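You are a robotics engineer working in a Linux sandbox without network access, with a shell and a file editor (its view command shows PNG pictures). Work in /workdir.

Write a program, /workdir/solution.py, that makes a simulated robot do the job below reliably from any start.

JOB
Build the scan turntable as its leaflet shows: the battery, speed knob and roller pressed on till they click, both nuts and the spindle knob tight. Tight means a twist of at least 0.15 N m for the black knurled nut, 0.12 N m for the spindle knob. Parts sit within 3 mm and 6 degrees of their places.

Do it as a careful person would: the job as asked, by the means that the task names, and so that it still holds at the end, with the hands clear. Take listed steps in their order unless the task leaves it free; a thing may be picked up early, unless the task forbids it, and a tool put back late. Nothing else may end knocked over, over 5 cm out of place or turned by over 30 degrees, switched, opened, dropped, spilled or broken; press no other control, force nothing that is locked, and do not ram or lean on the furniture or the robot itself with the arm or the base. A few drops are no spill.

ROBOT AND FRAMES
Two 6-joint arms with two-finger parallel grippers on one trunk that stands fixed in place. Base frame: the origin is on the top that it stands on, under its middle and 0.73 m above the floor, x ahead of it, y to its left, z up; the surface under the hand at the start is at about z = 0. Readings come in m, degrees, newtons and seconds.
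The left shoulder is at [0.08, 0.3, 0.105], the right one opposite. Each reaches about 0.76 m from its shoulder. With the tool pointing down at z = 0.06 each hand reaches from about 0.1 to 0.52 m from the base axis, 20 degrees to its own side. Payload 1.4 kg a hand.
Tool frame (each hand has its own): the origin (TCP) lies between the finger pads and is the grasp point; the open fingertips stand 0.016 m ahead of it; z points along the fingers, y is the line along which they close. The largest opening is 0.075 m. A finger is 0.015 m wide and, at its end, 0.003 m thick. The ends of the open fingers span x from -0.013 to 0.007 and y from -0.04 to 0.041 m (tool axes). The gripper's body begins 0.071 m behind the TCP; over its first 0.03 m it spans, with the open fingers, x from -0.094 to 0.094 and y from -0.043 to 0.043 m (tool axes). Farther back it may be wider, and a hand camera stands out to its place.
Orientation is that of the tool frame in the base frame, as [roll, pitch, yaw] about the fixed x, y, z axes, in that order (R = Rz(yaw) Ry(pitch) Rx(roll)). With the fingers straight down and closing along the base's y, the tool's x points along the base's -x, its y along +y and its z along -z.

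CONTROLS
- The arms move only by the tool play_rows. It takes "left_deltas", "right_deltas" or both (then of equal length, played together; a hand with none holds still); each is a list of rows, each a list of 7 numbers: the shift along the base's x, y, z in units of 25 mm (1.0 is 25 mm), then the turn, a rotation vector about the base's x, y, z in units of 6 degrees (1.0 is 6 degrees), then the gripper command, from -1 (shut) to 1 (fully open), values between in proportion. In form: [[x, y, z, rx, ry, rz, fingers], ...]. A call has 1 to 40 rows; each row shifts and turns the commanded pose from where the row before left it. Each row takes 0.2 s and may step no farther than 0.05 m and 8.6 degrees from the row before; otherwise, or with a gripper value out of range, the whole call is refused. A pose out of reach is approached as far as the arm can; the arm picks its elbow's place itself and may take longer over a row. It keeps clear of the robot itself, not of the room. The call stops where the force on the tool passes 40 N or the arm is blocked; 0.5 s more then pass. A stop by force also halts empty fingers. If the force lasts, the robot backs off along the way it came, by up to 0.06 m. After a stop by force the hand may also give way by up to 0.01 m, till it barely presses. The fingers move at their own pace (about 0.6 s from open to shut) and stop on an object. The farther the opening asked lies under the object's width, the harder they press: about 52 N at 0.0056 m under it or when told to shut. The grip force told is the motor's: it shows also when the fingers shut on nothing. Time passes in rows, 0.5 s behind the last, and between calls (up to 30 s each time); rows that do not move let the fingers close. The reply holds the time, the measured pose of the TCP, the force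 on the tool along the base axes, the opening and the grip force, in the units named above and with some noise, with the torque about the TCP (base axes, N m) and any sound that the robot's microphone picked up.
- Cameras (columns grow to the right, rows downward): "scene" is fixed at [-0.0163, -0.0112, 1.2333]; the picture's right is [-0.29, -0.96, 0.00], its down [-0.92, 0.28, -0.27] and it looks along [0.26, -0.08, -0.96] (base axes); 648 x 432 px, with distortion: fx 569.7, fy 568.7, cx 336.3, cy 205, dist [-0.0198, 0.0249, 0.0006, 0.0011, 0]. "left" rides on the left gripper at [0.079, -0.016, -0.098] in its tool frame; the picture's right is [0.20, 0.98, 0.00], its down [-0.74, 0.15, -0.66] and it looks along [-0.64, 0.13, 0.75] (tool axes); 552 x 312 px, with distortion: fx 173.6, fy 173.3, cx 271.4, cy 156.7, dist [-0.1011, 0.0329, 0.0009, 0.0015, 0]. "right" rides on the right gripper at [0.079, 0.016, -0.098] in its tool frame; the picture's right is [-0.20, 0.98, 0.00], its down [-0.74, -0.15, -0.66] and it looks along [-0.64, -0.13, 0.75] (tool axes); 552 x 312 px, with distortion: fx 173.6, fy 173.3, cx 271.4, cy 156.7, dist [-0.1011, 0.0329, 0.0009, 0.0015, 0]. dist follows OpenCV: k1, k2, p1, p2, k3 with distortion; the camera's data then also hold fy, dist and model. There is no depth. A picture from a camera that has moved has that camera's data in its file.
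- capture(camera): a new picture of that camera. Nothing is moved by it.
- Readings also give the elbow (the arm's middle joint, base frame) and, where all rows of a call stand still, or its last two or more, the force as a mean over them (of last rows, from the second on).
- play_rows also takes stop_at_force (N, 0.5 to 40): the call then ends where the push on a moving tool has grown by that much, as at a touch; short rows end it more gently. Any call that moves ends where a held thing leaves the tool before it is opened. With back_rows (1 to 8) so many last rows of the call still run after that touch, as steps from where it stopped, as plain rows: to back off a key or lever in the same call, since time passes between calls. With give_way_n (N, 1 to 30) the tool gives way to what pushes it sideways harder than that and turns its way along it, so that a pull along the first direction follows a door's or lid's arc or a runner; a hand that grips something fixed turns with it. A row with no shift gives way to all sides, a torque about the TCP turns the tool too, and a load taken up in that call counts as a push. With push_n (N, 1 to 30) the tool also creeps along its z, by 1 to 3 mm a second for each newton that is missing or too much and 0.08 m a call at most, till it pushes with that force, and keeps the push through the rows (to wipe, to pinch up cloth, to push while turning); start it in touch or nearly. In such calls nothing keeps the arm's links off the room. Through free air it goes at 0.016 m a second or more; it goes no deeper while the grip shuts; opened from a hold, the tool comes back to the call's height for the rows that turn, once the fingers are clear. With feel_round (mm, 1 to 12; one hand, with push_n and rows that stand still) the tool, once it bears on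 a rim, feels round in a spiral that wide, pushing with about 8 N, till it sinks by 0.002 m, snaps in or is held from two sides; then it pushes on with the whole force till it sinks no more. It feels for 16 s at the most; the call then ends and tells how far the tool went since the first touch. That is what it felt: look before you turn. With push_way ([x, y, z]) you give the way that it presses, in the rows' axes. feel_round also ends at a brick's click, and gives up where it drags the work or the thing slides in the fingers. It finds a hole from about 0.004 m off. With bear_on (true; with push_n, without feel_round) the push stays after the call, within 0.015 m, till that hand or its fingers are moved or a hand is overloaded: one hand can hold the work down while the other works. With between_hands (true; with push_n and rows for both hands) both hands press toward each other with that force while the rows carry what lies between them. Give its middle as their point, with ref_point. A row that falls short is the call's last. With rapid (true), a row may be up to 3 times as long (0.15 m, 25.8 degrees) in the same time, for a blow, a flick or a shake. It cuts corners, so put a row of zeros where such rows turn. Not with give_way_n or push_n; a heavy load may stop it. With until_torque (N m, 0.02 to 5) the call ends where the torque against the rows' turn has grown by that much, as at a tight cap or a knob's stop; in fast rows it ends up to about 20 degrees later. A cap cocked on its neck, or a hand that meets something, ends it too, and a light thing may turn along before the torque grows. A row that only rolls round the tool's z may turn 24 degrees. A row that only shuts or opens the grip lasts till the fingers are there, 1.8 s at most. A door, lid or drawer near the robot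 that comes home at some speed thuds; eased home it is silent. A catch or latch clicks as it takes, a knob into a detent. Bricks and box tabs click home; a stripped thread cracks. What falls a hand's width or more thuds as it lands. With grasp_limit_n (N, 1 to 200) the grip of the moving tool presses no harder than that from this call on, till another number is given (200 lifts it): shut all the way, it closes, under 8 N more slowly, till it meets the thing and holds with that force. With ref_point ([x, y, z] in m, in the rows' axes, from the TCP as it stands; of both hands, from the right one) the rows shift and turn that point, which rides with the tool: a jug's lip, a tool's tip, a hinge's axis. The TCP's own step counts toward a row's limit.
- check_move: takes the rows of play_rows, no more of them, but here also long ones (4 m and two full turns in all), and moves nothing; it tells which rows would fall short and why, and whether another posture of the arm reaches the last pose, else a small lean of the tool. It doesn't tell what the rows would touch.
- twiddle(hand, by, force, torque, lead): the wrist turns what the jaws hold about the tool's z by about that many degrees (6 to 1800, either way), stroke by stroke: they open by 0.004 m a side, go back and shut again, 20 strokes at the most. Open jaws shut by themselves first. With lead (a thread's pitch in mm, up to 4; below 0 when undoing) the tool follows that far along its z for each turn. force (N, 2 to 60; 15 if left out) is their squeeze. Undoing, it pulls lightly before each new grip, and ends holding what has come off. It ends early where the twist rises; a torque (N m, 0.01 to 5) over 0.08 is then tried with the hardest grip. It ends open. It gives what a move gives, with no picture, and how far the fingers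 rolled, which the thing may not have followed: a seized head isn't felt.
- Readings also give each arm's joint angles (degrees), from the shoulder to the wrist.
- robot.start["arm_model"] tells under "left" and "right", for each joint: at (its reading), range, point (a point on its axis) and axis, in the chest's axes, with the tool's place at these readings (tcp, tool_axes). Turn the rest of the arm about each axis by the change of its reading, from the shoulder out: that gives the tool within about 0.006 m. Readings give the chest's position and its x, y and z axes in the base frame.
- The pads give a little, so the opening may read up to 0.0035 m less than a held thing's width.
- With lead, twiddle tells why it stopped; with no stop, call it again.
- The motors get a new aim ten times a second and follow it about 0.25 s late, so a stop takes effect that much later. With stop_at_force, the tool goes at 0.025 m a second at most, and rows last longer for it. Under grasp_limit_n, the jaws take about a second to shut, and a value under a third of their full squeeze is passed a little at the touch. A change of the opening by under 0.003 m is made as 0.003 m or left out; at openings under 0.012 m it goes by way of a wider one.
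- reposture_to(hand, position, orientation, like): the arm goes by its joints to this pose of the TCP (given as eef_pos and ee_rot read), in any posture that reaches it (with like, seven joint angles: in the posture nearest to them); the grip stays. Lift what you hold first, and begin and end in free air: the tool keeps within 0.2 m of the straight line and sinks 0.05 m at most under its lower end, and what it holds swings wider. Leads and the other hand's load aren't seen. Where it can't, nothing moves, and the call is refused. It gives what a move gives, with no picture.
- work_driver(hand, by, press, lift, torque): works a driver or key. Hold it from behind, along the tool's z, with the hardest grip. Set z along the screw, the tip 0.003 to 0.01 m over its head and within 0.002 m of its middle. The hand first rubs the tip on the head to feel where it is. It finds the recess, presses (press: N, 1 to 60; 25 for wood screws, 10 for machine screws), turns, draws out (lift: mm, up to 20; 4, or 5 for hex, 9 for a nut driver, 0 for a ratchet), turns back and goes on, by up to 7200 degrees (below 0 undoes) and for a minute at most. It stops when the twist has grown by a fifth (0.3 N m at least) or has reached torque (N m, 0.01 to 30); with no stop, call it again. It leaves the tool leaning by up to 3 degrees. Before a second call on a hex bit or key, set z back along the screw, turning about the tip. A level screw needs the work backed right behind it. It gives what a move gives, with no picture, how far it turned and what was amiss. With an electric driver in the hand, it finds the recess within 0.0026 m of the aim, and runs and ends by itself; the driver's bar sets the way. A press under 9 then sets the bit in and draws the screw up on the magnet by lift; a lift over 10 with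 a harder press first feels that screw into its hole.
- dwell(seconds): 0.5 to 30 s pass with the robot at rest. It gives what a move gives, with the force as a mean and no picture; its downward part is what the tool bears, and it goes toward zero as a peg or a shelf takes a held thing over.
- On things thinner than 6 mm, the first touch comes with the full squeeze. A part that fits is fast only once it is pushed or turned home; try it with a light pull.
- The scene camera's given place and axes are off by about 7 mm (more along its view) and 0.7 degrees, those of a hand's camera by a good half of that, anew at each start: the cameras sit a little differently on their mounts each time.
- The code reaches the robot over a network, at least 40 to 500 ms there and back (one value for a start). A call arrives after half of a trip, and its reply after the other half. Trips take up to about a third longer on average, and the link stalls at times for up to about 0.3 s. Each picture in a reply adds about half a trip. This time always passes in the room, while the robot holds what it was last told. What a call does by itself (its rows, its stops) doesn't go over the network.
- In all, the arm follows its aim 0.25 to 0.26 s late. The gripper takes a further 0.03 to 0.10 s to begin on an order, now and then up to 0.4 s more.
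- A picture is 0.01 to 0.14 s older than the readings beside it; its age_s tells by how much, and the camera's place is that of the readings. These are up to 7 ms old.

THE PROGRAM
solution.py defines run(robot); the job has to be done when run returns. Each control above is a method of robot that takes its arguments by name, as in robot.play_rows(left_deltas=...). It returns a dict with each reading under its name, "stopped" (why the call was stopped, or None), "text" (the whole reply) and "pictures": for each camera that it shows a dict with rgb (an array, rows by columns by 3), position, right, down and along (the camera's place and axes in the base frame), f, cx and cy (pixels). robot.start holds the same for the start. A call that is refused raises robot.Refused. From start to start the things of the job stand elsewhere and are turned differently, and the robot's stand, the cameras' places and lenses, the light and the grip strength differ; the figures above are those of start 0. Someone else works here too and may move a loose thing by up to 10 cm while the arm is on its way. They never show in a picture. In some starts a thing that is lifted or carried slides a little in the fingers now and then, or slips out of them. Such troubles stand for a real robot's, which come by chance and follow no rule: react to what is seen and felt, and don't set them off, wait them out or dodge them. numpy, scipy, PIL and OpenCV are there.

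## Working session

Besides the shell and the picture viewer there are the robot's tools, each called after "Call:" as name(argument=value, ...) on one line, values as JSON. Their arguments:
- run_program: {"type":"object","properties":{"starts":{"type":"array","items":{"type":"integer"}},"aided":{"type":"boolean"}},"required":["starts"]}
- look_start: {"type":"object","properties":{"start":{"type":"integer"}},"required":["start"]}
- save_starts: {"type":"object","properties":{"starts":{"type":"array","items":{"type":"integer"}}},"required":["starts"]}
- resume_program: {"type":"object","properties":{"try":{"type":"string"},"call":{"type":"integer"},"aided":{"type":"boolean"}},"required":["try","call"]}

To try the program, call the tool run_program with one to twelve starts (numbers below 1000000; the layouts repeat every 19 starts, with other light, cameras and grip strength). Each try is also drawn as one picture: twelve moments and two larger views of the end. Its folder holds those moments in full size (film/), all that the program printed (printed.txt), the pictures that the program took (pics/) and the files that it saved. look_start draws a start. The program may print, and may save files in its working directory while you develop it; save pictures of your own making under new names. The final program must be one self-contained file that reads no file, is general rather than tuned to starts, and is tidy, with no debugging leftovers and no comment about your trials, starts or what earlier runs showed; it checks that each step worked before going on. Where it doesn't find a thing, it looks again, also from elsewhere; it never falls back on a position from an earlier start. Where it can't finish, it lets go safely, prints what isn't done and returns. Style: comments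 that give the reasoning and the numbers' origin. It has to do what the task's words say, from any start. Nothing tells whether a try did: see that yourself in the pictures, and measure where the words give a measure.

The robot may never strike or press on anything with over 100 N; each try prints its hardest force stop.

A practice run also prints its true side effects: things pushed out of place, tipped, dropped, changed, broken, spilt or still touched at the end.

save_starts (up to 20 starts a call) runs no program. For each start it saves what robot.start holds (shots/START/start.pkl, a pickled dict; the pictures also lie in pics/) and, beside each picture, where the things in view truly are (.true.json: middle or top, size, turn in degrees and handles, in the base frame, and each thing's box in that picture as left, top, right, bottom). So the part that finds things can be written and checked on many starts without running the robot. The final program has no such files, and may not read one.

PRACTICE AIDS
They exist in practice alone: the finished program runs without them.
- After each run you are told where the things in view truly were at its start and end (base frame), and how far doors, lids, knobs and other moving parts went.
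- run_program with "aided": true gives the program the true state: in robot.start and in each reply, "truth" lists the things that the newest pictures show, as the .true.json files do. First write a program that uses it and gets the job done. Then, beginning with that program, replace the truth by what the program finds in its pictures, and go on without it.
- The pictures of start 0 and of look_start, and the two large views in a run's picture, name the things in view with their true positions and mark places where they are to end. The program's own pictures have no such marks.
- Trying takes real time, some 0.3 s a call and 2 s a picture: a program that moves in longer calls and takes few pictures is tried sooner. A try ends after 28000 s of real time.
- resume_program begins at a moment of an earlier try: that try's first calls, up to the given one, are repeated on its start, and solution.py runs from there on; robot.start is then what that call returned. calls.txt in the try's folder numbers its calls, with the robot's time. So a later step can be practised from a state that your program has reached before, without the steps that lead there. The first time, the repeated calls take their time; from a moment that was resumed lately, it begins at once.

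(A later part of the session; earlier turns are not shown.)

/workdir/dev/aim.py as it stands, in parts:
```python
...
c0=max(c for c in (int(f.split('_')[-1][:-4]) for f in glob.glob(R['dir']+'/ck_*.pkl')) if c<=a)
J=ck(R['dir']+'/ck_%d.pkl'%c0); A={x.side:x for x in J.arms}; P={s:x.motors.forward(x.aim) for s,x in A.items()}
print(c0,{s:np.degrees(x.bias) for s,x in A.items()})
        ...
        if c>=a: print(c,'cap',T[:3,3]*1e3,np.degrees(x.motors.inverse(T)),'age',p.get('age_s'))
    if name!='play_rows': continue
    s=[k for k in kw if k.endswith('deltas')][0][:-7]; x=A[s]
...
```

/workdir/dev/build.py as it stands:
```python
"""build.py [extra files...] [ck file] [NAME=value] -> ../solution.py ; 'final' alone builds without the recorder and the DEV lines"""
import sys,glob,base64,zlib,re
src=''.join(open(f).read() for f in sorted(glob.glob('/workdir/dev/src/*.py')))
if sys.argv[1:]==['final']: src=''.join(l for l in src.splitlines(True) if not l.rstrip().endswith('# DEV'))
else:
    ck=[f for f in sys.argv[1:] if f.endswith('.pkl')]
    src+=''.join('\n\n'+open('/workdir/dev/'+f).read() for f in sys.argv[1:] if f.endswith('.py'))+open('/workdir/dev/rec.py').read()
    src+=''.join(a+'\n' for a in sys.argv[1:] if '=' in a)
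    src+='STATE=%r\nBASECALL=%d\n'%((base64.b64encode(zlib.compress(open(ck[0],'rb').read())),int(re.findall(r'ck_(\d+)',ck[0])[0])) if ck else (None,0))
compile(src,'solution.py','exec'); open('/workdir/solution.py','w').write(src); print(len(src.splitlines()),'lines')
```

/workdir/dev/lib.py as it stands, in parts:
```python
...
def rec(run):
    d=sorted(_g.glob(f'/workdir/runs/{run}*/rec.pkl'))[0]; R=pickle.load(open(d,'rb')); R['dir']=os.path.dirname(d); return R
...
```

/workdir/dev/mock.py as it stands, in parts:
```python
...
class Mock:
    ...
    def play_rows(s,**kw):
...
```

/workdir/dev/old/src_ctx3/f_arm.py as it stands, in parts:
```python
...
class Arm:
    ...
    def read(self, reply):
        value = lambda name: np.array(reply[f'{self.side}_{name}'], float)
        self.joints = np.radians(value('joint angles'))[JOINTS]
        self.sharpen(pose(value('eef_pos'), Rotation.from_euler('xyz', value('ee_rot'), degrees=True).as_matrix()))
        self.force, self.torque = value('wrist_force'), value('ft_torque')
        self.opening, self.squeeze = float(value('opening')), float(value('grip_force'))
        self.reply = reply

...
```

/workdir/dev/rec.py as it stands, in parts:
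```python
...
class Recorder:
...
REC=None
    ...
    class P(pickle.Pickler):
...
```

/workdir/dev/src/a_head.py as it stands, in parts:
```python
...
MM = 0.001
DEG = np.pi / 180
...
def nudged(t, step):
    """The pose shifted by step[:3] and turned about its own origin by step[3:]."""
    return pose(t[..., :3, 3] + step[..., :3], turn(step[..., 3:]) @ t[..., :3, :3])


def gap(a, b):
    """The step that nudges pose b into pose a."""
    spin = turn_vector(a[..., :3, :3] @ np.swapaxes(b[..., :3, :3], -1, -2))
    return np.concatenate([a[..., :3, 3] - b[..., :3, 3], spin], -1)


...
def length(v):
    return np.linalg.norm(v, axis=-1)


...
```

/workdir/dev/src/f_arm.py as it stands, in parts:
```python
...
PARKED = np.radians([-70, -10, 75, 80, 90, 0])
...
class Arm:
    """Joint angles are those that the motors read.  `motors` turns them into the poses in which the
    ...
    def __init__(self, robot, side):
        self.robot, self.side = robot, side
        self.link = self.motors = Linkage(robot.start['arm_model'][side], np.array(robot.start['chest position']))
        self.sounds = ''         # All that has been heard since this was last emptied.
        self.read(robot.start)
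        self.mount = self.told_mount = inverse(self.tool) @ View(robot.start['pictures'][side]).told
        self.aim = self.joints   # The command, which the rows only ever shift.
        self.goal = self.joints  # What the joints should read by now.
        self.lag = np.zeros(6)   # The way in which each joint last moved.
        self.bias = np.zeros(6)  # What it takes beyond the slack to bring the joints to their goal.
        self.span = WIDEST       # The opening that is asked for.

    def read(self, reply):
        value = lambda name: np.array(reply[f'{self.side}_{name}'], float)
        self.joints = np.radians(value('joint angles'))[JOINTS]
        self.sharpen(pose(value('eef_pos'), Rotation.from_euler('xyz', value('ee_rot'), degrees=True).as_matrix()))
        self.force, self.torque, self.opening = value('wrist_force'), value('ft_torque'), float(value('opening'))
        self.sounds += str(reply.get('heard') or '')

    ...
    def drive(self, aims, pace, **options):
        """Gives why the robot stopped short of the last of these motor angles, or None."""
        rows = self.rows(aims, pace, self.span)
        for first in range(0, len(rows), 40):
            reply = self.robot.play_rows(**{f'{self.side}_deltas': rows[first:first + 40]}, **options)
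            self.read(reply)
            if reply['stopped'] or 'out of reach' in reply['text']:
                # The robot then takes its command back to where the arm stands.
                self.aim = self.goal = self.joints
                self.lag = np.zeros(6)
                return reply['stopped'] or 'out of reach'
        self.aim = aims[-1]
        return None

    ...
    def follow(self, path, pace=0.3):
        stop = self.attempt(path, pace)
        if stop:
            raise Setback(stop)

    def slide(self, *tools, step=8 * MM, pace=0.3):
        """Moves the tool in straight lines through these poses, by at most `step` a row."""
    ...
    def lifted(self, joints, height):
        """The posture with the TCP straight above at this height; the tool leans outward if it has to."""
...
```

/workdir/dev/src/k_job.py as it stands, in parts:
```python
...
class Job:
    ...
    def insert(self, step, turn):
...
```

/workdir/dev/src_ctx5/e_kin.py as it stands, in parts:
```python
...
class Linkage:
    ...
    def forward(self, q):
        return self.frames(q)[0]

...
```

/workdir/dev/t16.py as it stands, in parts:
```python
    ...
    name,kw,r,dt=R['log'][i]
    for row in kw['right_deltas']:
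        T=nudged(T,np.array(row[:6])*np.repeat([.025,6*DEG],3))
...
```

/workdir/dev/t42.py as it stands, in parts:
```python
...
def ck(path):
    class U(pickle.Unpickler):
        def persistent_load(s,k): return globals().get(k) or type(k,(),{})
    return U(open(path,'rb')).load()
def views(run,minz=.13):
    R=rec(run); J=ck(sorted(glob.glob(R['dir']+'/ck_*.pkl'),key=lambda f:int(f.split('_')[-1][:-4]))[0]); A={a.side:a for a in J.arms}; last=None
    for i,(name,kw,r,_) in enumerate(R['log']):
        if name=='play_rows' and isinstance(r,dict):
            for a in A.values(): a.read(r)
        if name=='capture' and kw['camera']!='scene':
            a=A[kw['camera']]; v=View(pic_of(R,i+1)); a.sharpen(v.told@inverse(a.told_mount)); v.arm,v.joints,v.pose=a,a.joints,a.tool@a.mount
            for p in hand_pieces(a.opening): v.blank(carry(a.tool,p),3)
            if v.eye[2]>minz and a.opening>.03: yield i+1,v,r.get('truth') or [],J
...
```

```bash
cd /workdir/dev; python aim.py 024_start7 749 765 2>&1 | cut -c1-150; python - <<'E'
from lib import *
R=rec('024_start7')
import collections
for run in ('024_start7','024_start2','024_start12'):
  R=rec(run); C=collections.Counter(); first={}
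  for c,(name,kw,r,*_) in enumerate(R['log'],1):
    if name=='play_rows' and isinstance(r,dict):
        for l in r['text'].splitlines():
            k=l.split(':')[0]
            if not any(k.endswith(e) for e in ('time_s','eef_pos','ee_rot','wrist_force','ft_torque','opening','grip_force','joint angles','elbow','chest position','chest axes','tool\'s z of')):
                import re
                key=re.sub(r'[-\d.]+','#',l)[:150]; C[key]+=1; first.setdefault(key,[]).append(c)
  for k,v in C.items(): print(run,v,first[k][:8],k)
E
```

```text
748 {'left': array([ 0.1,  0.1, -1.1,  0.8,  0.1,  0.2]), 'right': array([ 0. ,  0.1, -0.1,  0.1,  0. , -0. ])}
749 l 32 q [-69.5  -9.9  75.5  79.4  90.3   0.2] aim-q [-0.7 -0.7 -0.1  1.2 -0.7  0.2] [-3.5 -5.9  1.2] 
752 r 16 q [ 40.1 -10.  123.2  66.2 102.8  84.8] aim-q [ 1.6  2.3 -2.8  0.7  1.1  0.3] [5.6 9.1 4. ] 
753 cap [ 225.  -152.7   77.2] [ 40.3 -10.  123.3  66.1 102.9  85. ] age 0.118
754 r 9 q [ 41.1  -4.4 132.8  51.5 103.1  84.8] aim-q [ 1.5  2.4 -2.6  0.7  1.2 -0. ] [4.9 8.  1.3] 
755 r 1 q [ 41.4  -4.5 132.8  51.7 103.3  84.3] aim-q [ 1.3  2.6 -3.5  1.8  1.2 -0.4] [6.1 7.8 4.5] 
756 r 1 q [ 41.2  -4.4 132.8  51.6 103.3  84.6] aim-q [ 0.9  2.5 -3.5  1.6  1.3  0.2] [8.3 7.1 4.7] 
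757 r 1 q [ 41.3  -4.3 132.7  51.8 103.3  84.5] aim-q [ 1.   2.4 -3.4  1.8  1.4  0. ] [7.3 6.1 4.8] 
758 r 1 q [ 41.3  -4.3 132.6  51.7 103.3  84.4] aim-q [ 1.   2.4 -3.4  1.6  1.5 -0. ] [8.  6.8 4.8] 
759 cap [ 225.8 -148.1   17.6] [ 41.4  -4.4 132.7  51.8 103.3  84.6] age 0.103
760 r 1 q [ 41.1  -4.3 132.6  51.6 103.3  84.5] aim-q [ 1.2  2.4 -3.4  1.7  1.5 -0. ] [7.1 6.6 4.8] 
761 r 4 q [ 41.1  -6.1 132.   55.2 103.2  84.5] aim-q [ 0.9  1.4 -3.9  2.   0.5 -0.1] [ 7.8  9.6 10.8] 
762 cap [ 219.9 -153.9   26.6] [ 41.2  -6.2 132.1  55.1 103.2  84.6] age 0.09
763 r 20 q [ 41.6  25.3  68.3  75.6  89.  -19.1] aim-q [ 0.8  3.5 -6.3  2.8 -0.9 -1.2] [ 4.2 13.8  4.8] 
764 cap [356.3 -52.7 144.2] [ 41.6  25.5  68.   75.7  89.  -19.1] age 0.087
765 r 5 q [ 41.9  23.9  81.2  63.9  88.9 -19.4] aim-q [ 0.7  1.3 -4.2  1.6 -0.7 -1.1] [ 4.3 12.2 10.4] 
024_start7 63 [46, 57, 70, 81, 84, 97, 205, 208] left_mean force: [#, #, #]
024_start7 63 [46, 57, 70, 81, 84, 97, 205, 208] right_mean force: [#, #, #]
024_start7 3 [81, 436, 458] heard: snap
024_start7 2 [781, 903] stopped in row # (right hand): the held thing left the tool; the commanded pose is now the measured one
024_start7 33 [856, 864, 865, 866, 867, 868, 869, 870] stopped in row # (right hand): the torque grew by the amount asked; the commanded pose is now the measured one
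024_start2 73 [45, 59, 69, 82, 90, 100, 114, 124] left_mean force: [#, #, #]
024_start2 73 [45, 59, 69, 82, 90, 100, 114, 124] right_mean force: [#, #, #]
024_start2 3 [79, 134, 183] heard: snap
024_start2 581 [459, 460, 461, 462, 463, 464, 465, 466] stopped in row # (right hand): the torque grew by the amount asked; the commanded pose is now the measured one
024_start2 4 [499, 857, 1036, 1084] stopped in row # (right hand): the held thing left the tool; the commanded pose is now the measured one
024_start12 63 [47, 60, 71, 84, 87, 98, 127, 142] left_mean force: [#, #, #]
024_start12 63 [47, 60, 71, 84, 87, 98, 127, 142] right_mean force: [#, #, #]
024_start12 3 [84, 152, 192] heard: snap
024_start12 226 [417, 418, 419, 420, 427, 428, 429, 430] stopped in row # (left hand): the torque grew by the amount asked; the commanded pose is now the measured one
024_start12 12 [435, 456, 472, 527, 547, 568, 592, 619] stopped in row # (left hand): the held thing left the tool; the commanded pose is now the measured one
```

```bash
cd /workdir/dev; cat > t60.py <<'E'
"""t60.py RUN [side]: command (summed rows) minus reading, after long free moves"""
from t42 import ck,glob
from lib import *
R=rec(sys.argv[1]); np.set_printoptions(precision=1,suppress=True)
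c0=min(int(f.split('_')[-1][:-4]) for f in glob.glob(R['dir']+'/ck_*.pkl'))
J=ck(R['dir']+'/ck_%d.pkl'%c0); A={x.side:x for x in J.arms}; P={s:x.motors.forward(x.aim) for s,x in A.items()}
for c in range(c0+1,min(len(R['log']),int(sys.argv[3]))+1):
    name,kw,r,*_=R['log'][c-1]
    if name!='play_rows' or not isinstance(r,dict): continue
    s=[k for k in kw if k.endswith('deltas')][0][:-7]; x=A[s]
    for row in kw[s+'_deltas']: P[s]=nudged(P[s],np.array(row[:6])*np.repeat([.025,6*DEG],3))
    x.read(r)
    if s==sys.argv[2] and len(kw[s+'_deltas'])>13:
        g=gap(P[s],x.motors.forward(x.joints)); print(c,len(kw[s+'_deltas']),'q',np.degrees(x.joints).round(),g[:3]*1e3,np.degrees(g[3:]),'!' if r['stopped'] else '')
    if r['stopped'] or 'out of reach' in r['text']: P[s]=x.motors.forward(x.joints)
E
python t60.py 024_start7 right 766 | cut -c1-110
```

```text
89 31 q [ 81.  46.  48.  70. 102.  33.] [-1.4  5.  -4.7] [-0.1 -0.3 -0.2] 
100 19 q [ 37.  33.  55.  82.  75. -69.] [-2.6 -0.3  6.5] [ 0.6 -0.1  0.7] 
109 16 q [ 38.  35.  77.  61.  75. -68.] [ 0.9  0.3 -9.8] [0.1 0.1 0.5] 
110 16 q [ 38.  35.  76.  61.  75. -68.] [ 0.4  0.8 -9. ] [ 0.3 -0.   0.7] 
111 16 q [ 38.  35.  77.  61.  75. -68.] [ 0.4  0.8 -8.9] [0.1 0.1 0.7] 
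114 17 q [ 38.  34.  77.  60.  75. -68.] [ 0.5  0.1 -9.6] [0.  0.4 0.4] 
115 16 q [ 38.  34.  77.  61.  75. -68.] [ 0.4 -0.1 -9. ] [0.1 0.3 0.6] 
116 16 q [ 38.  34.  77.  60.  75. -68.] [ 0.2  0.2 -9. ] [0.3 0.6 0.5] 
119 17 q [ 38.  35.  77.  61.  75. -68.] [ 1.1  0.  -9.4] [0.2 0.2 0.4] 
120 16 q [ 38.  34.  77.  60.  75. -68.] [ 1.   0.1 -9.1] [-0.1  0.4  0.4] 
121 16 q [ 38.  34.  77.  61.  75. -68.] [ 0.8  0.2 -9. ] [0.  0.3 0.3] 
124 17 q [ 38.  35.  77.  61.  75. -68.] [ 0.9  0.2 -9.5] [0.2 0.1 0.5] 
125 16 q [ 38.  34.  77.  61.  75. -69.] [ 1.5 -0.3 -9.2] [0.1 0.3 0.2] 
126 16 q [ 38.  34.  77.  60.  75. -68.] [ 1.4 -0.4 -9.1] [-0.3  0.5  0.3] 
129 17 q [ 38.  34.  77.  61.  75. -68.] [ 1.3 -0.1 -9.7] [0.3 0.5 0.3] 
130 16 q [ 38.  35.  77.  61.  75. -68.] [ 1.2 -0.2 -9. ] [0.2 0.3 0.3] 
131 16 q [ 38.  35.  77.  61.  75. -68.] [ 1.3 -0.3 -9.1] [0.2 0.2 0.4] 
134 21 q [ 81.  49.  53.  65. 102.  33.] [1.9 4.1 7.9] [ 1.9 -1.  -0.2] 
136 19 q [ 38.  33.  56.  82.  76. -69.] [ 0.6 -0.4  5.4] [ 0.9 -0.1  0.3] 
146 20 q [ 38.  34.  77.  60.  76. -68.] [  1.7   2.4 -10.3] [0.5 0.5 0.5] 
147 19 q [ 39.  34.  77.  60.  76. -68.] [ 2.6  1.3 -9.5] [0.6 0.4 0.5] 
148 19 q [ 38.  34.  77.  60.  76. -68.] [ 1.7  2.4 -8.9] [0.8 0.4 0.6] 
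151 19 q [ 39.  34.  78.  60.  76. -68.] [  2.    1.5 -10. ] [0.5 0.7 0.8] 
152 19 q [ 39.  34.  77.  60.  76. -68.] [ 2.   1.4 -9.3] [0.9 0.6 0.8] 
153 19 q [ 39.  34.  77.  60.  76. -68.] [ 1.8  1.6 -9.6] [0.8 0.8 0.7] 
156 19 q [ 39.  34.  78.  60.  76. -68.] [  2.5   1.5 -10.1] [0.6 0.8 0.7] 
157 19 q [ 39.  34.  78.  60.  76. -68.] [ 2.6  1.2 -9.1] [0.5 0.7 0.7] 
158 19 q [ 38.  34.  77.  60.  76. -68.] [ 2.5  1.1 -9.4] [0.7 0.3 0.8] 
161 19 q [ 38.  34.  77.  60.  75. -68.] [ 3.1  1.  -9.9] [0.4 0.4 0.6] 
162 18 q [ 38.  34.  78.  60.  75. -68.] [ 2.9  1.1 -9.4] [0.4 0.5 0.6] 
163 18 q [ 38.  34.  77.  60.  75. -68.] [ 2.8  1.1 -9.3] [0.4 0.2 0.7] 
166 18 q [ 38.  34.  78.  60.  75. -68.] [  3.1   1.2 -10. ] [0.4 0.5 0.6] 
167 18 q [ 38.  34.  78.  59.  75. -68.] [ 3.1  1.  -9.6] [0.2 0.8 0.4] 
168 18 q [ 38.  34.  78.  60.  75. -68.] [ 3.   1.1 -9.2] [0.2 0.7 0.4] 
171 16 q [ 38.  34.  78.  59.  75. -68.] [  3.5   0.6 -10.2] [-0.1  0.6  0.4] 
172 16 q [ 38.  34.  78.  59.  75. -68.] [ 3.6  0.4 -9.3] [0.1 0.7 0.5] 
173 16 q [ 38.  33.  78.  59.  75. -68.] [ 3.6  0.5 -9.5] [-0.   0.8  0.5] 
178 17 q [ 38.  34.  77.  60.  75. -68.] [  4.8   1.7 -10. ] [0.2 0.3 0.4] 
179 16 q [ 38.  34.  78.  60.  75. -68.] [ 4.6  1.4 -9.1] [0.2 0.4 0.7] 
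180 16 q [ 38.  34.  78.  60.  75. -68.] [ 4.7  1.3 -9.5] [-0.   0.4  0.7] 
183 17 q [ 38.  34.  78.  60.  75. -68.] [  5.3   1.1 -10. ] [0.1 0.5 0.6] 
184 16 q [ 38.  33.  78.  59.  75. -68.] [ 5.3  1.1 -9.6] [-0.2  0.7  0.5] 
185 16 q [ 38.  34.  78.  59.  75. -68.] [ 5.   0.8 -9.2] [-0.   0.5  0.6] 
189 17 q [ 38.  34.  78.  60.  75. -68.] [ 6.9  0.8 -9.7] [-0.1  0.1  0.8] 
190 16 q [ 38.  34.  78.  60.  75. -68.] [ 6.6  0.8 -9.4] [-0.2  0.1  0.5] 
191 16 q [ 38.  34.  78.  60.  75. -68.] [ 6.7  0.9 -9.2] [-0.3  0.2  0.5] 
194 17 q [ 38.  34.  78.  60.  75. -68.] [ 6.9  0.7 -9.7] [-0.2  0.1  0.7] 
195 16 q [ 38.  34.  78.  60.  75. -68.] [ 6.9  0.7 -9.3] [-0.2  0.3  0.6] 
196 16 q [ 38.  34.  78.  60.  75. -68.] [ 6.8  0.9 -9.3] [-0.2  0.1  0.7] 
199 16 q [81. 46. 58. 61. 98. 18.] [7.3 5.7 8.9] [ 1.6 -0.7 -0. ] 
210 31 q [-72. -10.  76.  80.  90.  -1.] [4.1 7.2 2.9] [ 0.  -0.2  0.9] 
213 31 q [ 82.  47.  46.  72. 102.  35.] [ 6.2  7.2 -0.6] [ 0.3 -0.5  0.5] 
224 19 q [ 38.  32.  58.  81.  77. -68.] [ 5.   1.5 10.5] [ 1.3 -0.2  0.7] 
236 16 q [ 38.  36.  75.  63.  77. -68.] [ 6.9  4.1 -5.7] [0.7 0.8 0.5] 
237 16 q [ 38.  36.  74.  64.  76. -68.] [ 6.8  4.3 -5.4] [0.7 0.4 0.6] 
238 16 q [ 38.  36.  74.  63.  76. -68.] [ 6.9  4.3 -5.4] [0.8 0.5 0.5] 
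241 16 q [ 38.  36.  74.  64.  77. -68.] [ 6.8  3.7 -6.1] [1.  0.4 0.7] 
242 16 q [ 38.  36.  74.  64.  76. -68.] [ 6.8  3.6 -5.5] [0.7 0.4 0.5] 
243 16 q [ 38.  36.  74.  64.  76. -68.] [ 6.8  3.6 -5.2] [0.8 0.5 0.4] 
246 16 q [ 38.  36.  74.  64.  76. -68.] [ 7.4  3.6 -6.1] [0.9 0.4 0.4] 
247 16 q [ 38.  37.  73.  64.  76. -68.] [ 7.3  3.4 -5.3] [0.9 0.2 0.6] 
248 16 q [ 38.  37.  73.  64.  76. -68.] [ 7.4  3.4 -5.5] [0.9 0.1 0.4] 
251 16 q [ 38.  36.  73.  64.  76. -69.] [ 7.3  3.2 -6.1] [0.8 0.2 0.3] 
252 16 q [ 38.  37.  73.  65.  76. -68.] [ 7.1  3.2 -5.4] [ 1.  -0.2  0.4] 
253 16 q [ 38.  37.  73.  65.  76. -68.] [ 7.4  2.8 -5.4] [ 1.1 -0.   0.5] 
256 16 q [ 38.  36.  74.  64.  77. -68.] [ 7.   3.2 -5.8] [1.1 0.5 0.4] 
257 16 q [ 38.  36.  74.  64.  77. -68.] [ 7.2  3.  -5.3] [1.  0.5 0.4] 
258 16 q [ 38.  37.  73.  64.  76. -68.] [ 7.   3.3 -5.5] [0.9 0.2 0.4] 
260 21 q [ 82.  47.  56.  65. 101.  34.] [7.2 6.4 7.7] [ 1.5 -1.  -0.2] 
262 19 q [ 38.  32.  57.  82.  77. -69.] [5.1 2.5 8.2] [ 1.4 -0.5  0.3] 
273 16 q [ 38.  36.  75.  63.  76. -68.] [ 6.9  3.5 -9.2] [1.  0.1 0.5] 
274 16 q [ 38.  35.  76.  62.  77. -68.] [ 6.9  3.4 -9.2] [0.8 0.7 0.5] 
275 16 q [ 38.  35.  76.  62.  76. -68.] [ 7.1  3.1 -8.8] [0.6 0.6 0.4] 
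278 16 q [ 38.  35.  76.  62.  76. -68.] [ 7.2  3.4 -9.5] [0.5 0.5 0.5] 
279 16 q [ 38.  35.  76.  62.  76. -68.] [ 7.2  3.4 -8.9] [0.5 0.5 0.7] 
280 16 q [ 38.  35.  76.  62.  76. -69.] [ 7.1  3.2 -8.8] [0.2 0.5 0.4] 
283 16 q [ 38.  35.  76.  62.  76. -68.] [ 7.4  3.  -9.6] [0.6 0.3 0.4] 
284 16 q [ 38.  35.  76.  62.  76. -68.] [ 7.5  2.9 -8.8] [0.6 0.5 0.6] 
285 16 q [ 38.  35.  76.  62.  76. -68.] [ 7.3  3.  -9. ] [0.6 0.4 0.7] 
288 16 q [ 38.  35.  76.  61.  76. -68.] [ 7.   2.6 -9.7] [0.3 0.7 0.5] 
289 16 q [ 38.  35.  76.  61.  76. -68.] [ 6.9  2.8 -8.9] [0.2 0.5 0.8] 
290 16 q [ 38.  35.  76.  61.  76. -68.] [ 6.9  2.9 -9. ] [0.4 0.7 0.6] 
293 16 q [ 38.  35.  76.  62.  76. -68.] [ 7.8  2.7 -9.4] [0.6 0.4 0.6] 
294 16 q [ 38.  35.  76.  61.  76. -68.] [ 7.9  2.6 -8.9] [0.2 0.5 0.9] 
295 16 q [ 38.  35.  76.  61.  76. -68.] [ 7.7  2.6 -8.8] [0.2 0.5 0.6] 
299 16 q [ 38.  35.  76.  61.  76. -68.] [ 8.6  3.2 -9.2] [0.4 0.6 0.8] 
300 16 q [ 38.  35.  76.  62.  76. -68.] [ 8.5  3.  -9.5] [0.6 0.5 0.8] 
301 16 q [ 38.  35.  76.  61.  76. -68.] [ 8.7  2.8 -8.9] [0.3 0.7 0.7] 
304 16 q [ 38.  35.  76.  61.  76. -68.] [ 8.7  3.3 -9.4] [0.3 0.5 0.8] 
305 16 q [ 38.  35.  76.  61.  76. -68.] [ 8.6  3.1 -8.8] [0.3 0.6 0.8] 
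306 16 q [ 38.  35.  76.  61.  76. -68.] [ 8.6  2.8 -9. ] [0.4 0.6 0.7] 
310 16 q [ 38.  35.  76.  62.  77. -68.] [ 9.3  4.3 -9.6] [0.6 0.6 1. ] 
311 16 q [ 38.  35.  77.  61.  76. -68.] [ 9.3  4.4 -9. ] [0.1 0.5 0.9] 
312 16 q [ 38.  35.  77.  61.  76. -68.] [ 9.4  4.  -8.7] [0.3 0.8 0.9] 
315 16 q [ 38.  35.  76.  61.  76. -68.] [ 9.7  4.1 -9.4] [0.2 0.5 0.9] 
316 16 q [ 38.  35.  76.  61.  76. -68.] [ 9.6  4.2 -8.9] [0.3 0.5 1.1] 
317 16 q [ 38.  35.  76.  61.  76. -68.] [ 9.7  4.2 -8.8] [0.3 0.6 1. ] 
320 16 q [ 38.  35.  76.  62.  76. -68.] [ 9.8  4.2 -9.5] [0.5 0.5 0.9] 
321 16 q [ 38.  35.  76.  62.  76. -68.] [ 9.8  4.  -8.9] [0.4 0.5 1.1] 
322 16 q [ 38.  35.  77.  61.  76. -68.] [ 9.7  4.  -9. ] [0.3 0.8 1.1] 
325 16 q [ 38.  35.  77.  61.  76. -68.] [10.1  4.2 -9.6] [0.3 0.8 1. ] 
326 16 q [ 38.  35.  77.  61.  77. -68.] [10.1  4.1 -9. ] [0.5 0.9 1.1] 
327 16 q [ 38.  34.  77.  61.  76. -68.] [ 9.9  4.4 -8.9] [0.  0.8 1. ] 
330 16 q [82. 46. 59. 61. 98. 20.] [9.9 9.4 9.4] [ 1.9 -0.7  0.6] 
341 31 q [-72.  -9.  75.  80.  89.  -1.] [6. 9. 2.] [-0.5 -0.3  1.1] 
345 31 q [81. 41. 57. 64. 89. -9.] [ 8.7 10.8 -1.4] [ 0.4 -0.2  1.3] 
356 15 q [ 37.  31.  59.  81.  77. -69.] [7.7 7.2 9.5] [ 1.5 -0.2  1.1] 
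365 20 q [ 38.  36.  74.  64.  76. -68.] [ 7.8  7.5 -9.3] [0.2 0.6 1.6] 
366 20 q [ 38.  37.  73.  64.  76. -68.] [ 7.9  7.  -8.7] [0.3 0.5 1. ] 
367 20 q [ 38.  36.  74.  64.  76. -68.] [ 8.3  6.1 -8.6] [0.1 0.6 1.2] 
370 20 q [ 38.  36.  74.  64.  76. -68.] [ 8.6  6.2 -9.5] [0.1 0.4 1.2] 
371 20 q [ 38.  37.  73.  64.  75. -68.] [ 8.5  6.  -8.8] [0.1 0.2 1.2] 
372 20 q [ 38.  37.  73.  64.  76. -68.] [ 8.4  6.  -8.6] [0.2 0.2 1.3] 
375 20 q [ 38.  37.  74.  64.  76. -68.] [ 8.6  6.  -9. ] [0.2 0.3 1.1] 
376 20 q [ 38.  36.  74.  64.  75. -69.] [ 8.6  6.  -8.8] [-0.2  0.   1.1] 
377 20 q [ 38.  37.  73.  65.  75. -68.] [ 8.4  5.9 -8.6] [ 0.3 -0.   1.1] 
380 20 q [ 38.  36.  74.  64.  75. -69.] [ 8.7  6.  -9.4] [-0.1  0.2  1.2] 
381 20 q [ 38.  36.  74.  64.  75. -69.] [ 8.8  5.9 -8.5] [-0.2  0.2  1.1] 
382 20 q [ 38.  36.  74.  63.  75. -69.] [ 9.4  4.8 -8.3] [-0.2  0.5  1. ] 
391 18 q [-72.  -9.  75.  79.  89.  -1.] [3.5 9.6 8.7] [-1.3  0.2 -0. ] 
539 28 q [ 54.  11. 102.  64.  74. -81.] [4.9 7.9 0.6] [0.4 1.2 1.6] 
562 27 q [ 29.  25.  69.  74. 103.  41.] [12.   4.5  5.1] [-0.5 -1.   0.1] 
573 17 q [ 29.  27.  80.  60. 104.  41.] [ 6.8  7.7 -9.3] [-0.2  1.   1. ] 
574 17 q [ 29.  27.  81.  60. 104.  41.] [ 6.9  7.7 -9.2] [-0.3  1.3  0.9] 
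575 17 q [ 29.  27.  81.  60. 104.  41.] [ 6.9  7.7 -9.4] [-0.5  1.2  0.8] 
576 21 q [ 29.  29.  73.  67. 104.  41.] [ 7.7  7.  10.3] [ 0.8 -1.2  1.1] 
580 17 q [ 29.  27.  81.  60. 104.  41.] [ 7.1  6.6 -9.7] [-0.6  1.2  0.9] 
581 17 q [ 29.  27.  81.  59. 104.  41.] [ 7.2  6.6 -9.2] [-0.7  1.4  0.7] 
582 17 q [ 29.  27.  82.  59. 104.  41.] [ 7.4  6.5 -9.3] [-0.7  1.6  0.9] 
583 21 q [ 29.  29.  73.  68. 104.  41.] [7.6 6.9 9.6] [ 0.7 -1.3  1. ] 
587 17 q [ 29.  27.  81.  59. 104.  41.] [ 7.3  7.1 -9.2] [-0.7  1.4  0.8] 
588 17 q [ 29.  27.  81.  60. 104.  41.] [ 7.2  7.  -9.4] [-0.7  1.2  1. ] 
589 17 q [ 29.  27.  81.  59. 104.  41.] [ 7.2  6.9 -9.3] [-0.6  1.3  0.7] 
590 21 q [ 29.  28.  73.  67. 103.  41.] [ 7.6  7.5 10.5] [ 0.4 -1.2  1.3] 
594 17 q [ 29.  27.  81.  59. 103.  41.] [ 7.6  6.6 -9.5] [-0.8  1.2  0.7] 
595 17 q [ 29.  27.  81.  59. 103.  41.] [ 7.4  7.2 -9.4] [-0.9  1.4  0.9] 
596 17 q [ 29.  27.  81.  59. 104.  41.] [ 7.5  7.  -9.5] [-0.7  1.4  0.7] 
597 21 q [ 29.  29.  73.  68. 104.  42.] [ 7.5  7.4 10.6] [ 0.7 -1.4  1.3] 
601 17 q [ 29.  27.  82.  59. 104.  41.] [ 7.5  7.5 -9.4] [-0.9  1.5  0.9] 
602 17 q [ 29.  27.  81.  60. 104.  41.] [ 7.3  7.2 -9.4] [-0.7  1.1  1.1] 
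603 17 q [ 29.  27.  81.  59. 103.  41.] [ 7.4  7.5 -9.5] [-0.8  1.3  0.9] 
604 21 q [ 29.  29.  73.  67. 103.  41.] [ 7.4  8.  10.9] [ 0.5 -1.4  1.1] 
607 17 q [ 29.  27.  81.  59. 104.  41.] [ 7.7  7.2 -8.5] [-0.7  1.3  1.1] 
608 17 q [ 29.  27.  82.  59. 104.  41.] [ 7.8  7.  -9.5] [-0.8  1.5  0.9] 
609 17 q [ 29.  27.  82.  59. 104.  41.] [ 7.7  7.1 -9.3] [-0.8  1.4  0.9] 
610 21 q [ 29.  29.  73.  67. 103.  42.] [ 7.7  7.9 10.4] [ 0.4 -1.3  1.4] 
614 17 q [ 29.  27.  81.  59. 104.  41.] [ 7.3  7.5 -9.6] [-0.7  1.4  0.8] 
615 17 q [ 29.  27.  81.  59. 104.  41.] [ 7.3  7.6 -9.4] [-0.7  1.4  1. ] 
616 17 q [ 29.  27.  82.  59. 103.  41.] [ 7.3  7.8 -9.4] [-1.   1.5  1. ] 
617 21 q [ 29.  28.  74.  67. 103.  41.] [ 7.5  8.2 10.1] [ 0.2 -1.   1.2] 
621 17 q [ 29.  27.  81.  59. 104.  41.] [ 7.6  7.9 -9.4] [-0.7  1.5  1.1] 
622 17 q [ 29.  27.  82.  59. 103.  41.] [ 7.5  8.1 -9.3] [-0.9  1.4  1. ] 
623 17 q [ 29.  27.  81.  59. 104.  41.] [ 7.4  8.  -9.5] [-0.9  1.4  1.1] 
625 31 q [ 52.  14. 106.  58.  74. -83.] [ 3.7  9.9 -0.1] [0.3 0.8 1.7] 
627 29 q [ 28.  25.  69.  73. 103.  41.] [11.2  8.4  4.9] [-0.4 -1.1  0.3] 
642 20 q [-72.  -9.  76.  79.  89.  -1.] [ 5.6 11.1  6.8] [-0.6  0.1  1.4] 
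645 16 q [ 34.  -3. 120.  65.  81.  79.] [ 4.  11.4  2.4] [0.1 0.3 0.8] 
674 15 q [-73.  -9.  76.  79.  88.  -1.] [ 5.1 12.2 10.5] [-1.2  0.2  1.3] 
684 16 q [30. 41. 44. 82. 91. -1.] [ 5.3 14.8  3.4] [0.4 0.1 2.2] 
697 22 q [-72.  -9.  76.  79.  89.  -1.] [ 4.8 10.3  5.8] [-0.4 -0.   0.8] 
700 17 q [  8.   8. 105.  57.  85. -36.] [ 4.3 11.8 -0. ] [0.5 0.4 2.2] 
709 15 q [ 32.  20.  76.  76. 100.  45.] [ 7.  10.3  4.5] [-0.8 -0.1  0.8] 
727 18 q [-72.  -9.  76.  79.  89.  -1.] [ 4.3 12.4 10.3] [-1.1 -0.   1.3] 
752 16 q [ 40. -10. 123.  66. 103.  85.] [5.6 9.1 4. ] [-0.8 -0.6  1.3] 
763 20 q [ 42.  25.  68.  76.  89. -19.] [ 4.2 13.8  4.8] [0.5 0.4 2.2] 
```

```bash
cd /workdir/dev; cat > t61.py <<'E'
from t42 import ck,glob
from lib import *
np.set_printoptions(precision=1,suppress=True)
def go(run,side,f,last):
    R=RR[run]
    c0=min(int(g.split('_')[-1][:-4]) for g in glob.glob(R['dir']+'/ck_*.pkl'))
    J=ck(R['dir']+'/ck_%d.pkl'%c0); x={x.side:x for x in J.arms}[side]; P=x.motors.forward(x.aim); out=[]
    for c in range(c0+1,last+1):
        name,kw,r,*_=R['log'][c-1]
        if name!='play_rows' or side+'_deltas' not in kw: continue
        for row in f(np.array(kw[side+'_deltas'])[:,:6]): P=nudged(P,row*np.repeat([.025,6*DEG],3))
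        x.read(r)
        if length(x.joints-PARKED)<6*DEG: g=gap(P,x.motors.forward(x.joints)); out.append('%d %s %.1f'%(c,g[:3]*1e3,np.degrees(g[5])))
    return ' '.join(out[-4:])
RR={r:rec(r) for r in ('024_start7',)}
def dead(t):
    def f(a):
        a=a.copy(); a[length(a[:,:3])<t,:3]=0; return a
    return f
for name,f in [('exact',lambda a:a),('r2',lambda a:a.round(2)),('r3',lambda a:a.round(3)),('dead.01',dead(.01)),('dead.02',dead(.02)),('dead.04',dead(.04))]:
    print(name,go('024_start7','right',f,750)); print('   ',go('024_start7','left',f,750))
R=RR['024_start7']; print(R['log'][108][1]['right_deltas'][:3])
E
python t61.py; head -c 1500 ../runs/024_start7/calls.txt | tail -c 600
```

```text
exact 642 [ 5.6 11.1  6.8] 1.4 674 [ 5.1 12.2 10.5] 1.3 697 [ 4.8 10.3  5.8] 0.8 727 [ 4.3 12.4 10.3] 1.3
    490 [-3.4 -3.6  0.7] 0.3 517 [-4.7 -4.   5.3] 0.0 536 [-6.6 -3.8  3.5] 1.0 749 [-3.5 -5.9  1.2] 0.5
r2 642 [ 34.4  40.8 -10.2] -3.8 674 [35.1 42.8 -6.7] -4.0 697 [ 34.7  41.1 -12.3] -4.6 727 [34.7 45.8 -8.9] -3.9
    490 [ 5.7  2.4 -0.8] -0.7 517 [4.2 3.  3.7] -1.0 536 [2.  3.5 2.2] 0.1 749 [ 4.8  1.8 -1.4] -0.2
r3 642 [4.9 9.4 5.9] 1.5 674 [ 4.4 10.7  9.6] 1.4 697 [4.1 8.7 4.9] 0.9 727 [ 3.8 10.5  9.3] 1.4
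    490 [-3.5 -3.8  0.8] 0.2 517 [-4.9 -4.1  5.4] -0.0 536 [-6.5 -4.   3.5] 1.0 749 [-3.5 -6.1  1.3] 0.4
dead.01 642 [ 5.7 11.   6.8] 1.4 674 [ 5.1 12.  10.6] 1.3 697 [ 4.8 10.1  5.9] 0.8 727 [ 4.3 12.2 10.3] 1.3
    490 [-3.4 -3.6  0.7] 0.3 517 [-4.7 -4.   5.3] 0.0 536 [-6.6 -3.8  3.5] 1.0 749 [-3.5 -5.9  1.2] 0.5
dead.02 642 [ 5.7 11.4  6.9] 1.4 674 [ 5.1 12.5 10.6] 1.3 697 [ 4.8 10.6  5.9] 0.8 727 [ 4.3 12.6 10.4] 1.3
    490 [-3.4 -3.6  0.7] 0.3 517 [-4.7 -4.   5.3] 0.0 536 [-6.6 -3.8  3.5] 1.0 749 [-3.5 -5.9  1.2] 0.5
dead.04 642 [-64.8  68.4  17.6] 1.4 674 [-65.3  69.5  21.3] 1.3 697 [-66.9  66.8  16.9] 0.8 727 [-67.4  68.8  21.4] 1.3
    490 [-4.  -3.2  0.7] 0.3 517 [-5.2 -3.7  7. ] 0.0 536 [-7.1 -3.5  5.1] 1.0 749 [-5.  -4.1  2.1] 0.5
[[-0.025876911564564065, 0.1053894564056046, 0.12426347058533183, -0.15480648698621907, 0.10299733194936735, -0.01748977949155599, -1.0], [-0.0343526727435961, 0.09968177382369214, 0.12524897963755222, -0.15641877914901128, 0.10031893768084744, -0.016699175404756815, -1.0], [-0.014075439029066494, 0.02314873162264197, 0.09293242679742075, 0.054947739987677484, -0.21229589375942323, 0.0016384337565490356, -1.0]]
8 142.3 s capture
49 146.0 s play_rows
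50 146.3 s capture
51 148.7 s play_rows
52 149.1 s capture
53 151.3 s play_rows
54 154.1 s play_rows
55 155.5 s play_rows
56 156.8 s play_rows
57 158.1 s play_rows
58 160.2 s play_rows
59 160.6 s capture
60 166.3 s play_rows
61 166.6 s capture
62 171.4 s check_move
63 175.1 s play_rows
64 175.5 s capture
65 179.4 s play_rows
66 180.5 s play_rows
67 180.9 s capture
68 182.3 s play_rows
69 182.6 s capture
70 184.1 s play_rows
71 185.8 s play_rows
72 186.2 s capture
73 190.6 s play_rows
74 191.0 s capture
75 193.4 s play_rows
76 193.7 s capture
77 195.7 s pl
```

```bash
cd /workdir/dev; python - <<'E'
from lib import *
R=rec('024_start7')
n=0
for c,(name,kw,r,*_) in enumerate(R['log'],1):
    if name=='check_move' and c>600: print(c,r.keys(),r['text'][:900]); n+=1
    if n>1: break
E
grep -l reposture ../runs/*/calls.txt | head; cat rec.py | head -60
```

```text
644 dict_keys(['stopped', 'text', 'every row is in reach', 'truth', 'pictures']) every row is in reach
676 dict_keys(['stopped', 'text', 'every row is in reach', 'truth', 'pictures']) every row is in reach


# ===== DEV ONLY =====
import pickle, time, traceback, base64, zlib
np.set_printoptions(precision=2,suppress=True,linewidth=200)
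class Recorder:
    def __init__(s,robot): s._r=robot; s.start=robot.start; s.Refused=robot.Refused; s.log=[]; s.truth=robot.start.get('truth'); s.notes=[]; s.t=0
    def __getattr__(s,name):
        f=getattr(s._r,name)
        def call(**kw):
            t0=time.time()
            try: r=f(**kw)
            except s.Refused as e: s.log.append((name,kw,('refused',str(e)),0)); raise
            q=dict(r); q['pictures']={k:{a:b for a,b in v.items() if a!='rgb'} for k,v in (r.get('pictures') or {}).items()}
            s.log.append((name,kw,q,time.time()-t0)); s.truth=r.get('truth') or s.truth; s.t=r.get('time_s',s.t)
            return r
        return call
    def dump(s): pickle.dump(dict(start=s.start,log=s.log,notes=s.notes),open('rec.pkl','wb'))
REC=None
def _plain(v):
    if isinstance(v,Shape): return getattr(v,'name','base')
    if isinstance(v,(list,tuple)): return [_plain(x) for x in v]
    return v.copy() if isinstance(v,np.ndarray) else v
def note(tag,**kw): REC.notes.append(dict(tag=tag,call=len(REC.log),**{k:_plain(v) for k,v in kw.items()}))
def say(*a): print('[%d %.0f]'%(len(REC.log),REC.t),*a)
_run=run
def run(robot):
    global REC
    REC=Recorder(robot); t0=time.time()
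    try: _run(REC)
    except Exception: print(' | '.join(l.strip() for l in traceback.format_exc().splitlines() if l.strip('~^ '))[-420:])
    finally: REC.dump(); print('wall %.0f calls %d sim %.0f'%(time.time()-t0,len(REC.log),REC.t))
import io
def _named(): return {id(v):k for k,v in globals().items() if isinstance(v,type) and v.__module__==Recorder.__module__ or isinstance(v,Shape) or type(v).__name__=='Step'}
def checkpoint(obj):
    names=_named()
    class P(pickle.Pickler):
        def persistent_id(s,o): return 'REC' if o is REC else names.get(id(o))
    f=io.BytesIO(); P(f,4).dump(obj); open('ck_%d.pkl'%(len(REC.log)+BASECALL),'wb').write(f.getvalue())
def restore():
    class U(pickle.Unpickler):
        def persistent_load(s,k): return globals()[k]
    return U(io.BytesIO(zlib.decompress(base64.b64decode(STATE)))).load()
```

```bash
cd /workdir/dev; cat > x20.py <<'E'
def run(robot):
    a=Arm(robot,'right'); d=lambda: (np.degrees(a.aim-a.joints).round(1),(gap(a.motors.forward(a.aim),a.motors.forward(a.joints))[:3]*1e3).round(1))
    home=a.lifted(a.joints,0.2)
    a.follow([home],1.0); T=a.sent
    def loop(extra):
        ways=[np.array([np.cos(t),np.sin(t),0]) for t in np.arange(9)*np.pi/4]
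        a.slide(*[nudged(T,np.r_[6*MM*w,2*DEG*np.array([-w[1],w[0],0])]) for w in ways],T,*[T]*extra)
    for extra in (0,2):
        for i in range(31):
            loop(extra)
            if i%10==0: print(extra,i,*d())
    a.follow([PARKED],1.0); print('parked',*d())
    a.read(robot.play_rows(right_deltas=[[0.6,0,0,0,0,0.5,1]])); print('off',*d())
    P=a.motors.forward(PARKED); t0=REC.t
    r=robot.reposture_to(hand='right',position=P[:3,3].tolist(),orientation=Rotation.from_matrix(P[:3,:3]).as_euler('xyz',degrees=True).tolist(),like=np.insert(np.degrees(PARKED),2,0).tolist())
    a.read(r); a.aim=a.goal=PARKED; print('rep',REC.t-t0,*d(),[l for l in r['text'].splitlines()[17:]])
    for k in range(3):
        a.follow([home],1.0); print('home',*d())
        a.follow([PARKED],1.0); print('parked',*d())
        r=robot.reposture_to(hand='right',position=P[:3,3].tolist(),orientation=Rotation.from_matrix(P[:3,:3]).as_euler('xyz',degrees=True).tolist(),like=np.insert(np.degrees(PARKED),2,0).tolist())
        a.read(r); a.aim=a.goal=PARKED; print('rep',*d())
        a.drive([a.aim]*2,1); print('still',*d())
E
python build.py x20.py
```

```text
2166 lines
```

Call:
run_program(starts=[7], aided=true)

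```text
start 7: the program ran to its end; ended at 3 s after 2 calls; force stops 0; side effects: none; picture: runs/025_start7/film.png
truly, at the start (base frame, m): turntable base middle [0.407, -0.059, 0.048], turned -74.0 degrees; speed controller middle [0.235, 0.144, 0.016], turned -118.0 degrees; can motor middle [0.148, 0.178, 0.02], turned -154.0 degrees; idler wheel middle [0.563, 0.253, 0.006], turned 146.0 degrees; drum wheel middle [0.467, 0.168, 0.011], turned -75.0 degrees; ball post middle [0.219, -0.101, 0.026], turned 97.0 degrees; ball post middle [0.402, -0.418, 0.026], turned 155.0 degrees; ball post middle [0.377, -0.255, 0.026], turned 178.0 degrees; motor bridge middle [0.299, 0.304, 0.005], turned 149.0 degrees; scan platter middle [0.467, -0.275, 0.011], turned -90.0 degrees; marker peg middle [0.468, -0.371, 0.022], turned -177.0 degrees; marker peg middle [0.183, -0.35, 0.022], turned -140.0 degrees; marker peg middle [0.255, -0.239, 0.022], turned -49.0 degrees; battery pack middle [0.313, 0.211, 0.01], turned 3.0 degrees; speed knob middle [0.193, -0.038, 0.008], turned -47.0 degrees; drive roller middle [0.197, 0.209, 0.007], turned 137.0 degrees
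truly, at the end (base frame, m): turntable base middle [0.407, -0.059, 0.048], turned -74.0 degrees; speed controller middle [0.235, 0.144, 0.016], turned -118.0 degrees; can motor middle [0.148, 0.178, 0.02], turned -154.0 degrees; idler wheel middle [0.563, 0.253, 0.006], turned 146.0 degrees; drum wheel middle [0.467, 0.168, 0.011], turned -75.0 degrees; ball post middle [0.219, -0.101, 0.026], turned 97.0 degrees; ball post middle [0.402, -0.418, 0.026], turned 155.0 degrees; ball post middle [0.377, -0.255, 0.026], turned 178.0 degrees; motor bridge middle [0.299, 0.304, 0.005], turned 149.0 degrees; scan platter middle [0.467, -0.275, 0.011], turned -90.0 degrees; marker peg middle [0.468, -0.371, 0.022], turned -177.0 degrees; marker peg middle [0.183, -0.35, 0.022], turned -140.0 degrees; marker peg middle [0.255, -0.239, 0.022], turned -49.0 degrees; battery pack middle [0.313, 0.211, 0.01], turned 3.0 degrees; speed knob middle [0.193, -0.038, 0.008], turned -47.0 degrees; drive roller middle [0.197, 0.209, 0.007], turned 137.0 degrees
 2151, in run | try: _run(REC) | File "solution.py", line 2109, in run | loop(extra) | File "solution.py", line 2106, in loop | a.slide(*[nudged(T,np.r_[6*MM*w,2*DEG*np.array([-w[1],w[0],0])]) for w in ways],T,*[T]*extra) | File "solution.py", line 1004, in slide | self.follow(self.link.inverse(np.array(way[1:])), pace) | File "solution.py", line 995, in follow | raise Setback(stop) | <run_path>.Setback: out of reach
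wall 1 calls 2 sim 3
```

```bash
cd /workdir/dev; sed -i 's/home=a.lifted(a.joints,0.2)/home=np.radians([0,10,80,80,90,0])/' x20.py; python build.py x20.py
```

```text
2166 lines
```

Call:
run_program(starts=[7], aided=true)

```text
start 7: the program ran to its end; ended at 306 s after 78 calls; force stops 0; side effects: none; picture: runs/026_start7/film.png
truly, at the start (base frame, m): turntable base middle [0.407, -0.059, 0.048], turned -74.0 degrees; speed controller middle [0.235, 0.144, 0.016], turned -118.0 degrees; can motor middle [0.148, 0.178, 0.02], turned -154.0 degrees; idler wheel middle [0.563, 0.253, 0.006], turned 146.0 degrees; drum wheel middle [0.467, 0.168, 0.011], turned -75.0 degrees; ball post middle [0.219, -0.101, 0.026], turned 97.0 degrees; ball post middle [0.402, -0.418, 0.026], turned 155.0 degrees; ball post middle [0.377, -0.255, 0.026], turned 178.0 degrees; motor bridge middle [0.299, 0.304, 0.005], turned 149.0 degrees; scan platter middle [0.467, -0.275, 0.011], turned -90.0 degrees; marker peg middle [0.468, -0.371, 0.022], turned -177.0 degrees; marker peg middle [0.183, -0.35, 0.022], turned -140.0 degrees; marker peg middle [0.255, -0.239, 0.022], turned -49.0 degrees; battery pack middle [0.313, 0.211, 0.01], turned 3.0 degrees; speed knob middle [0.193, -0.038, 0.008], turned -47.0 degrees; drive roller middle [0.197, 0.209, 0.007], turned 137.0 degrees
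truly, at the end (base frame, m): turntable base middle [0.407, -0.059, 0.048], turned -74.0 degrees; speed controller middle [0.235, 0.144, 0.016], turned -118.0 degrees; can motor middle [0.148, 0.178, 0.02], turned -154.0 degrees; idler wheel middle [0.563, 0.253, 0.006], turned 146.0 degrees; drum wheel middle [0.467, 0.168, 0.011], turned -75.0 degrees; ball post middle [0.219, -0.101, 0.026], turned 97.0 degrees; ball post middle [0.402, -0.418, 0.026], turned 155.0 degrees; ball post middle [0.377, -0.255, 0.026], turned 178.0 degrees; motor bridge middle [0.299, 0.304, 0.005], turned 149.0 degrees; scan platter middle [0.467, -0.275, 0.011], turned -90.0 degrees; marker peg middle [0.468, -0.371, 0.022], turned -177.0 degrees; marker peg middle [0.183, -0.35, 0.022], turned -140.0 degrees; marker peg middle [0.255, -0.239, 0.022], turned -49.0 degrees; battery pack middle [0.313, 0.211, 0.01], turned 3.0 degrees; speed knob middle [0.193, -0.038, 0.008], turned -47.0 degrees; drive roller middle [0.197, 0.209, 0.007], turned 137.0 degrees
0 0 [ 0.3 -0.9  0.7 -0.7  0.7  0.5] [-0.3  0.1  1.7]
0 10 [-0.1 -0.7 -0.  -0.   0.4  0.1] [-0.6 -1.3  3.6]
0 20 [-0.3 -1.1 -0.1  0.4  0.1 -0.3] [-2.7 -2.3  5.7]
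0 30 [-0.7 -1.1 -0.6  0.8 -0.  -0.4] [-3.1 -3.9  8.1]
2 0 [-0.4 -1.4 -0.1  0.7  0.1 -0.4] [-4.3 -3.   7.7]
2 10 [-0.8 -1.4 -0.7  1.1 -0.1 -0.7] [-3.9 -4.5 10.2]
2 20 [-1.  -1.8 -0.7  1.4 -0.2 -1. ] [-5.7 -5.7 11.8]
2 30 [-1.2 -1.5 -1.4  2.1 -0.1 -1.1] [-6.  -6.9 13.9]
parked [-2.8  1.9 -5.6  2.7 -1.9 -1.8] [-7.8 -5.5 16.8]
off [-5.2  1.7 -4.8  2.7 -1.9 -2. ] [-19.1  -8.4  13. ]
rep 1.1999999999999886 [-0.3  0.4 -0.7  0.6 -0.5 -0.4] [-0.5  0.2  0.8] ['chest position: [-0.0001, -0.0001, 0.105]', 'chest axes: [[1.0, 0.0, 0.0], [0.0, 1.0, 0.0], [0.0, 0.0, 1.0]]']
home [0.  0.3 0.5 0.1 0.4 0. ] [-1.7 -1.  -3.9]
parked [-0.5 -0.5 -0.6  0.3 -0.4 -0.1] [-1.8  1.7  4.9]
rep [ 0.1  0.  -0.   0.2 -0.2 -0.1] [ 0.5  1.  -0.3]
still [ 0.1  0.  -0.   0.2 -0.2 -0.2] [ 0.6  1.1 -0.3]
home [-0.1  0.9 -0.1  0.1  0.4  0.1] [ 1.2 -1.3 -4.1]
parked [-0.3 -0.2 -1.   0.2 -0.4 -0. ] [-0.4  0.3  5.6]
rep [-0.3  0.2 -0.3  0.3 -0.7 -0.4] [0.4 0.1 0. ]
still [-0.2  0.2 -0.3  0.3 -0.6 -0.4] [0.5 0.1 0. ]
home [ 0.3  0.8 -0.1 -0.1  0.3  0.1] [ 1.8  0.8 -3.4]
parked [-0.2 -0.5 -0.5  0.1 -0.4 -0.1] [-0.4  1.5  4.8]
rep [-0.2  0.   0.   0.5 -0.7 -0.3] [ 0.3  2.2 -1.3]
still [-0.2  0.   0.1  0.5 -0.8 -0.4] [ 0.3  2.2 -1.4]
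wall 90 calls 78 sim 306
```

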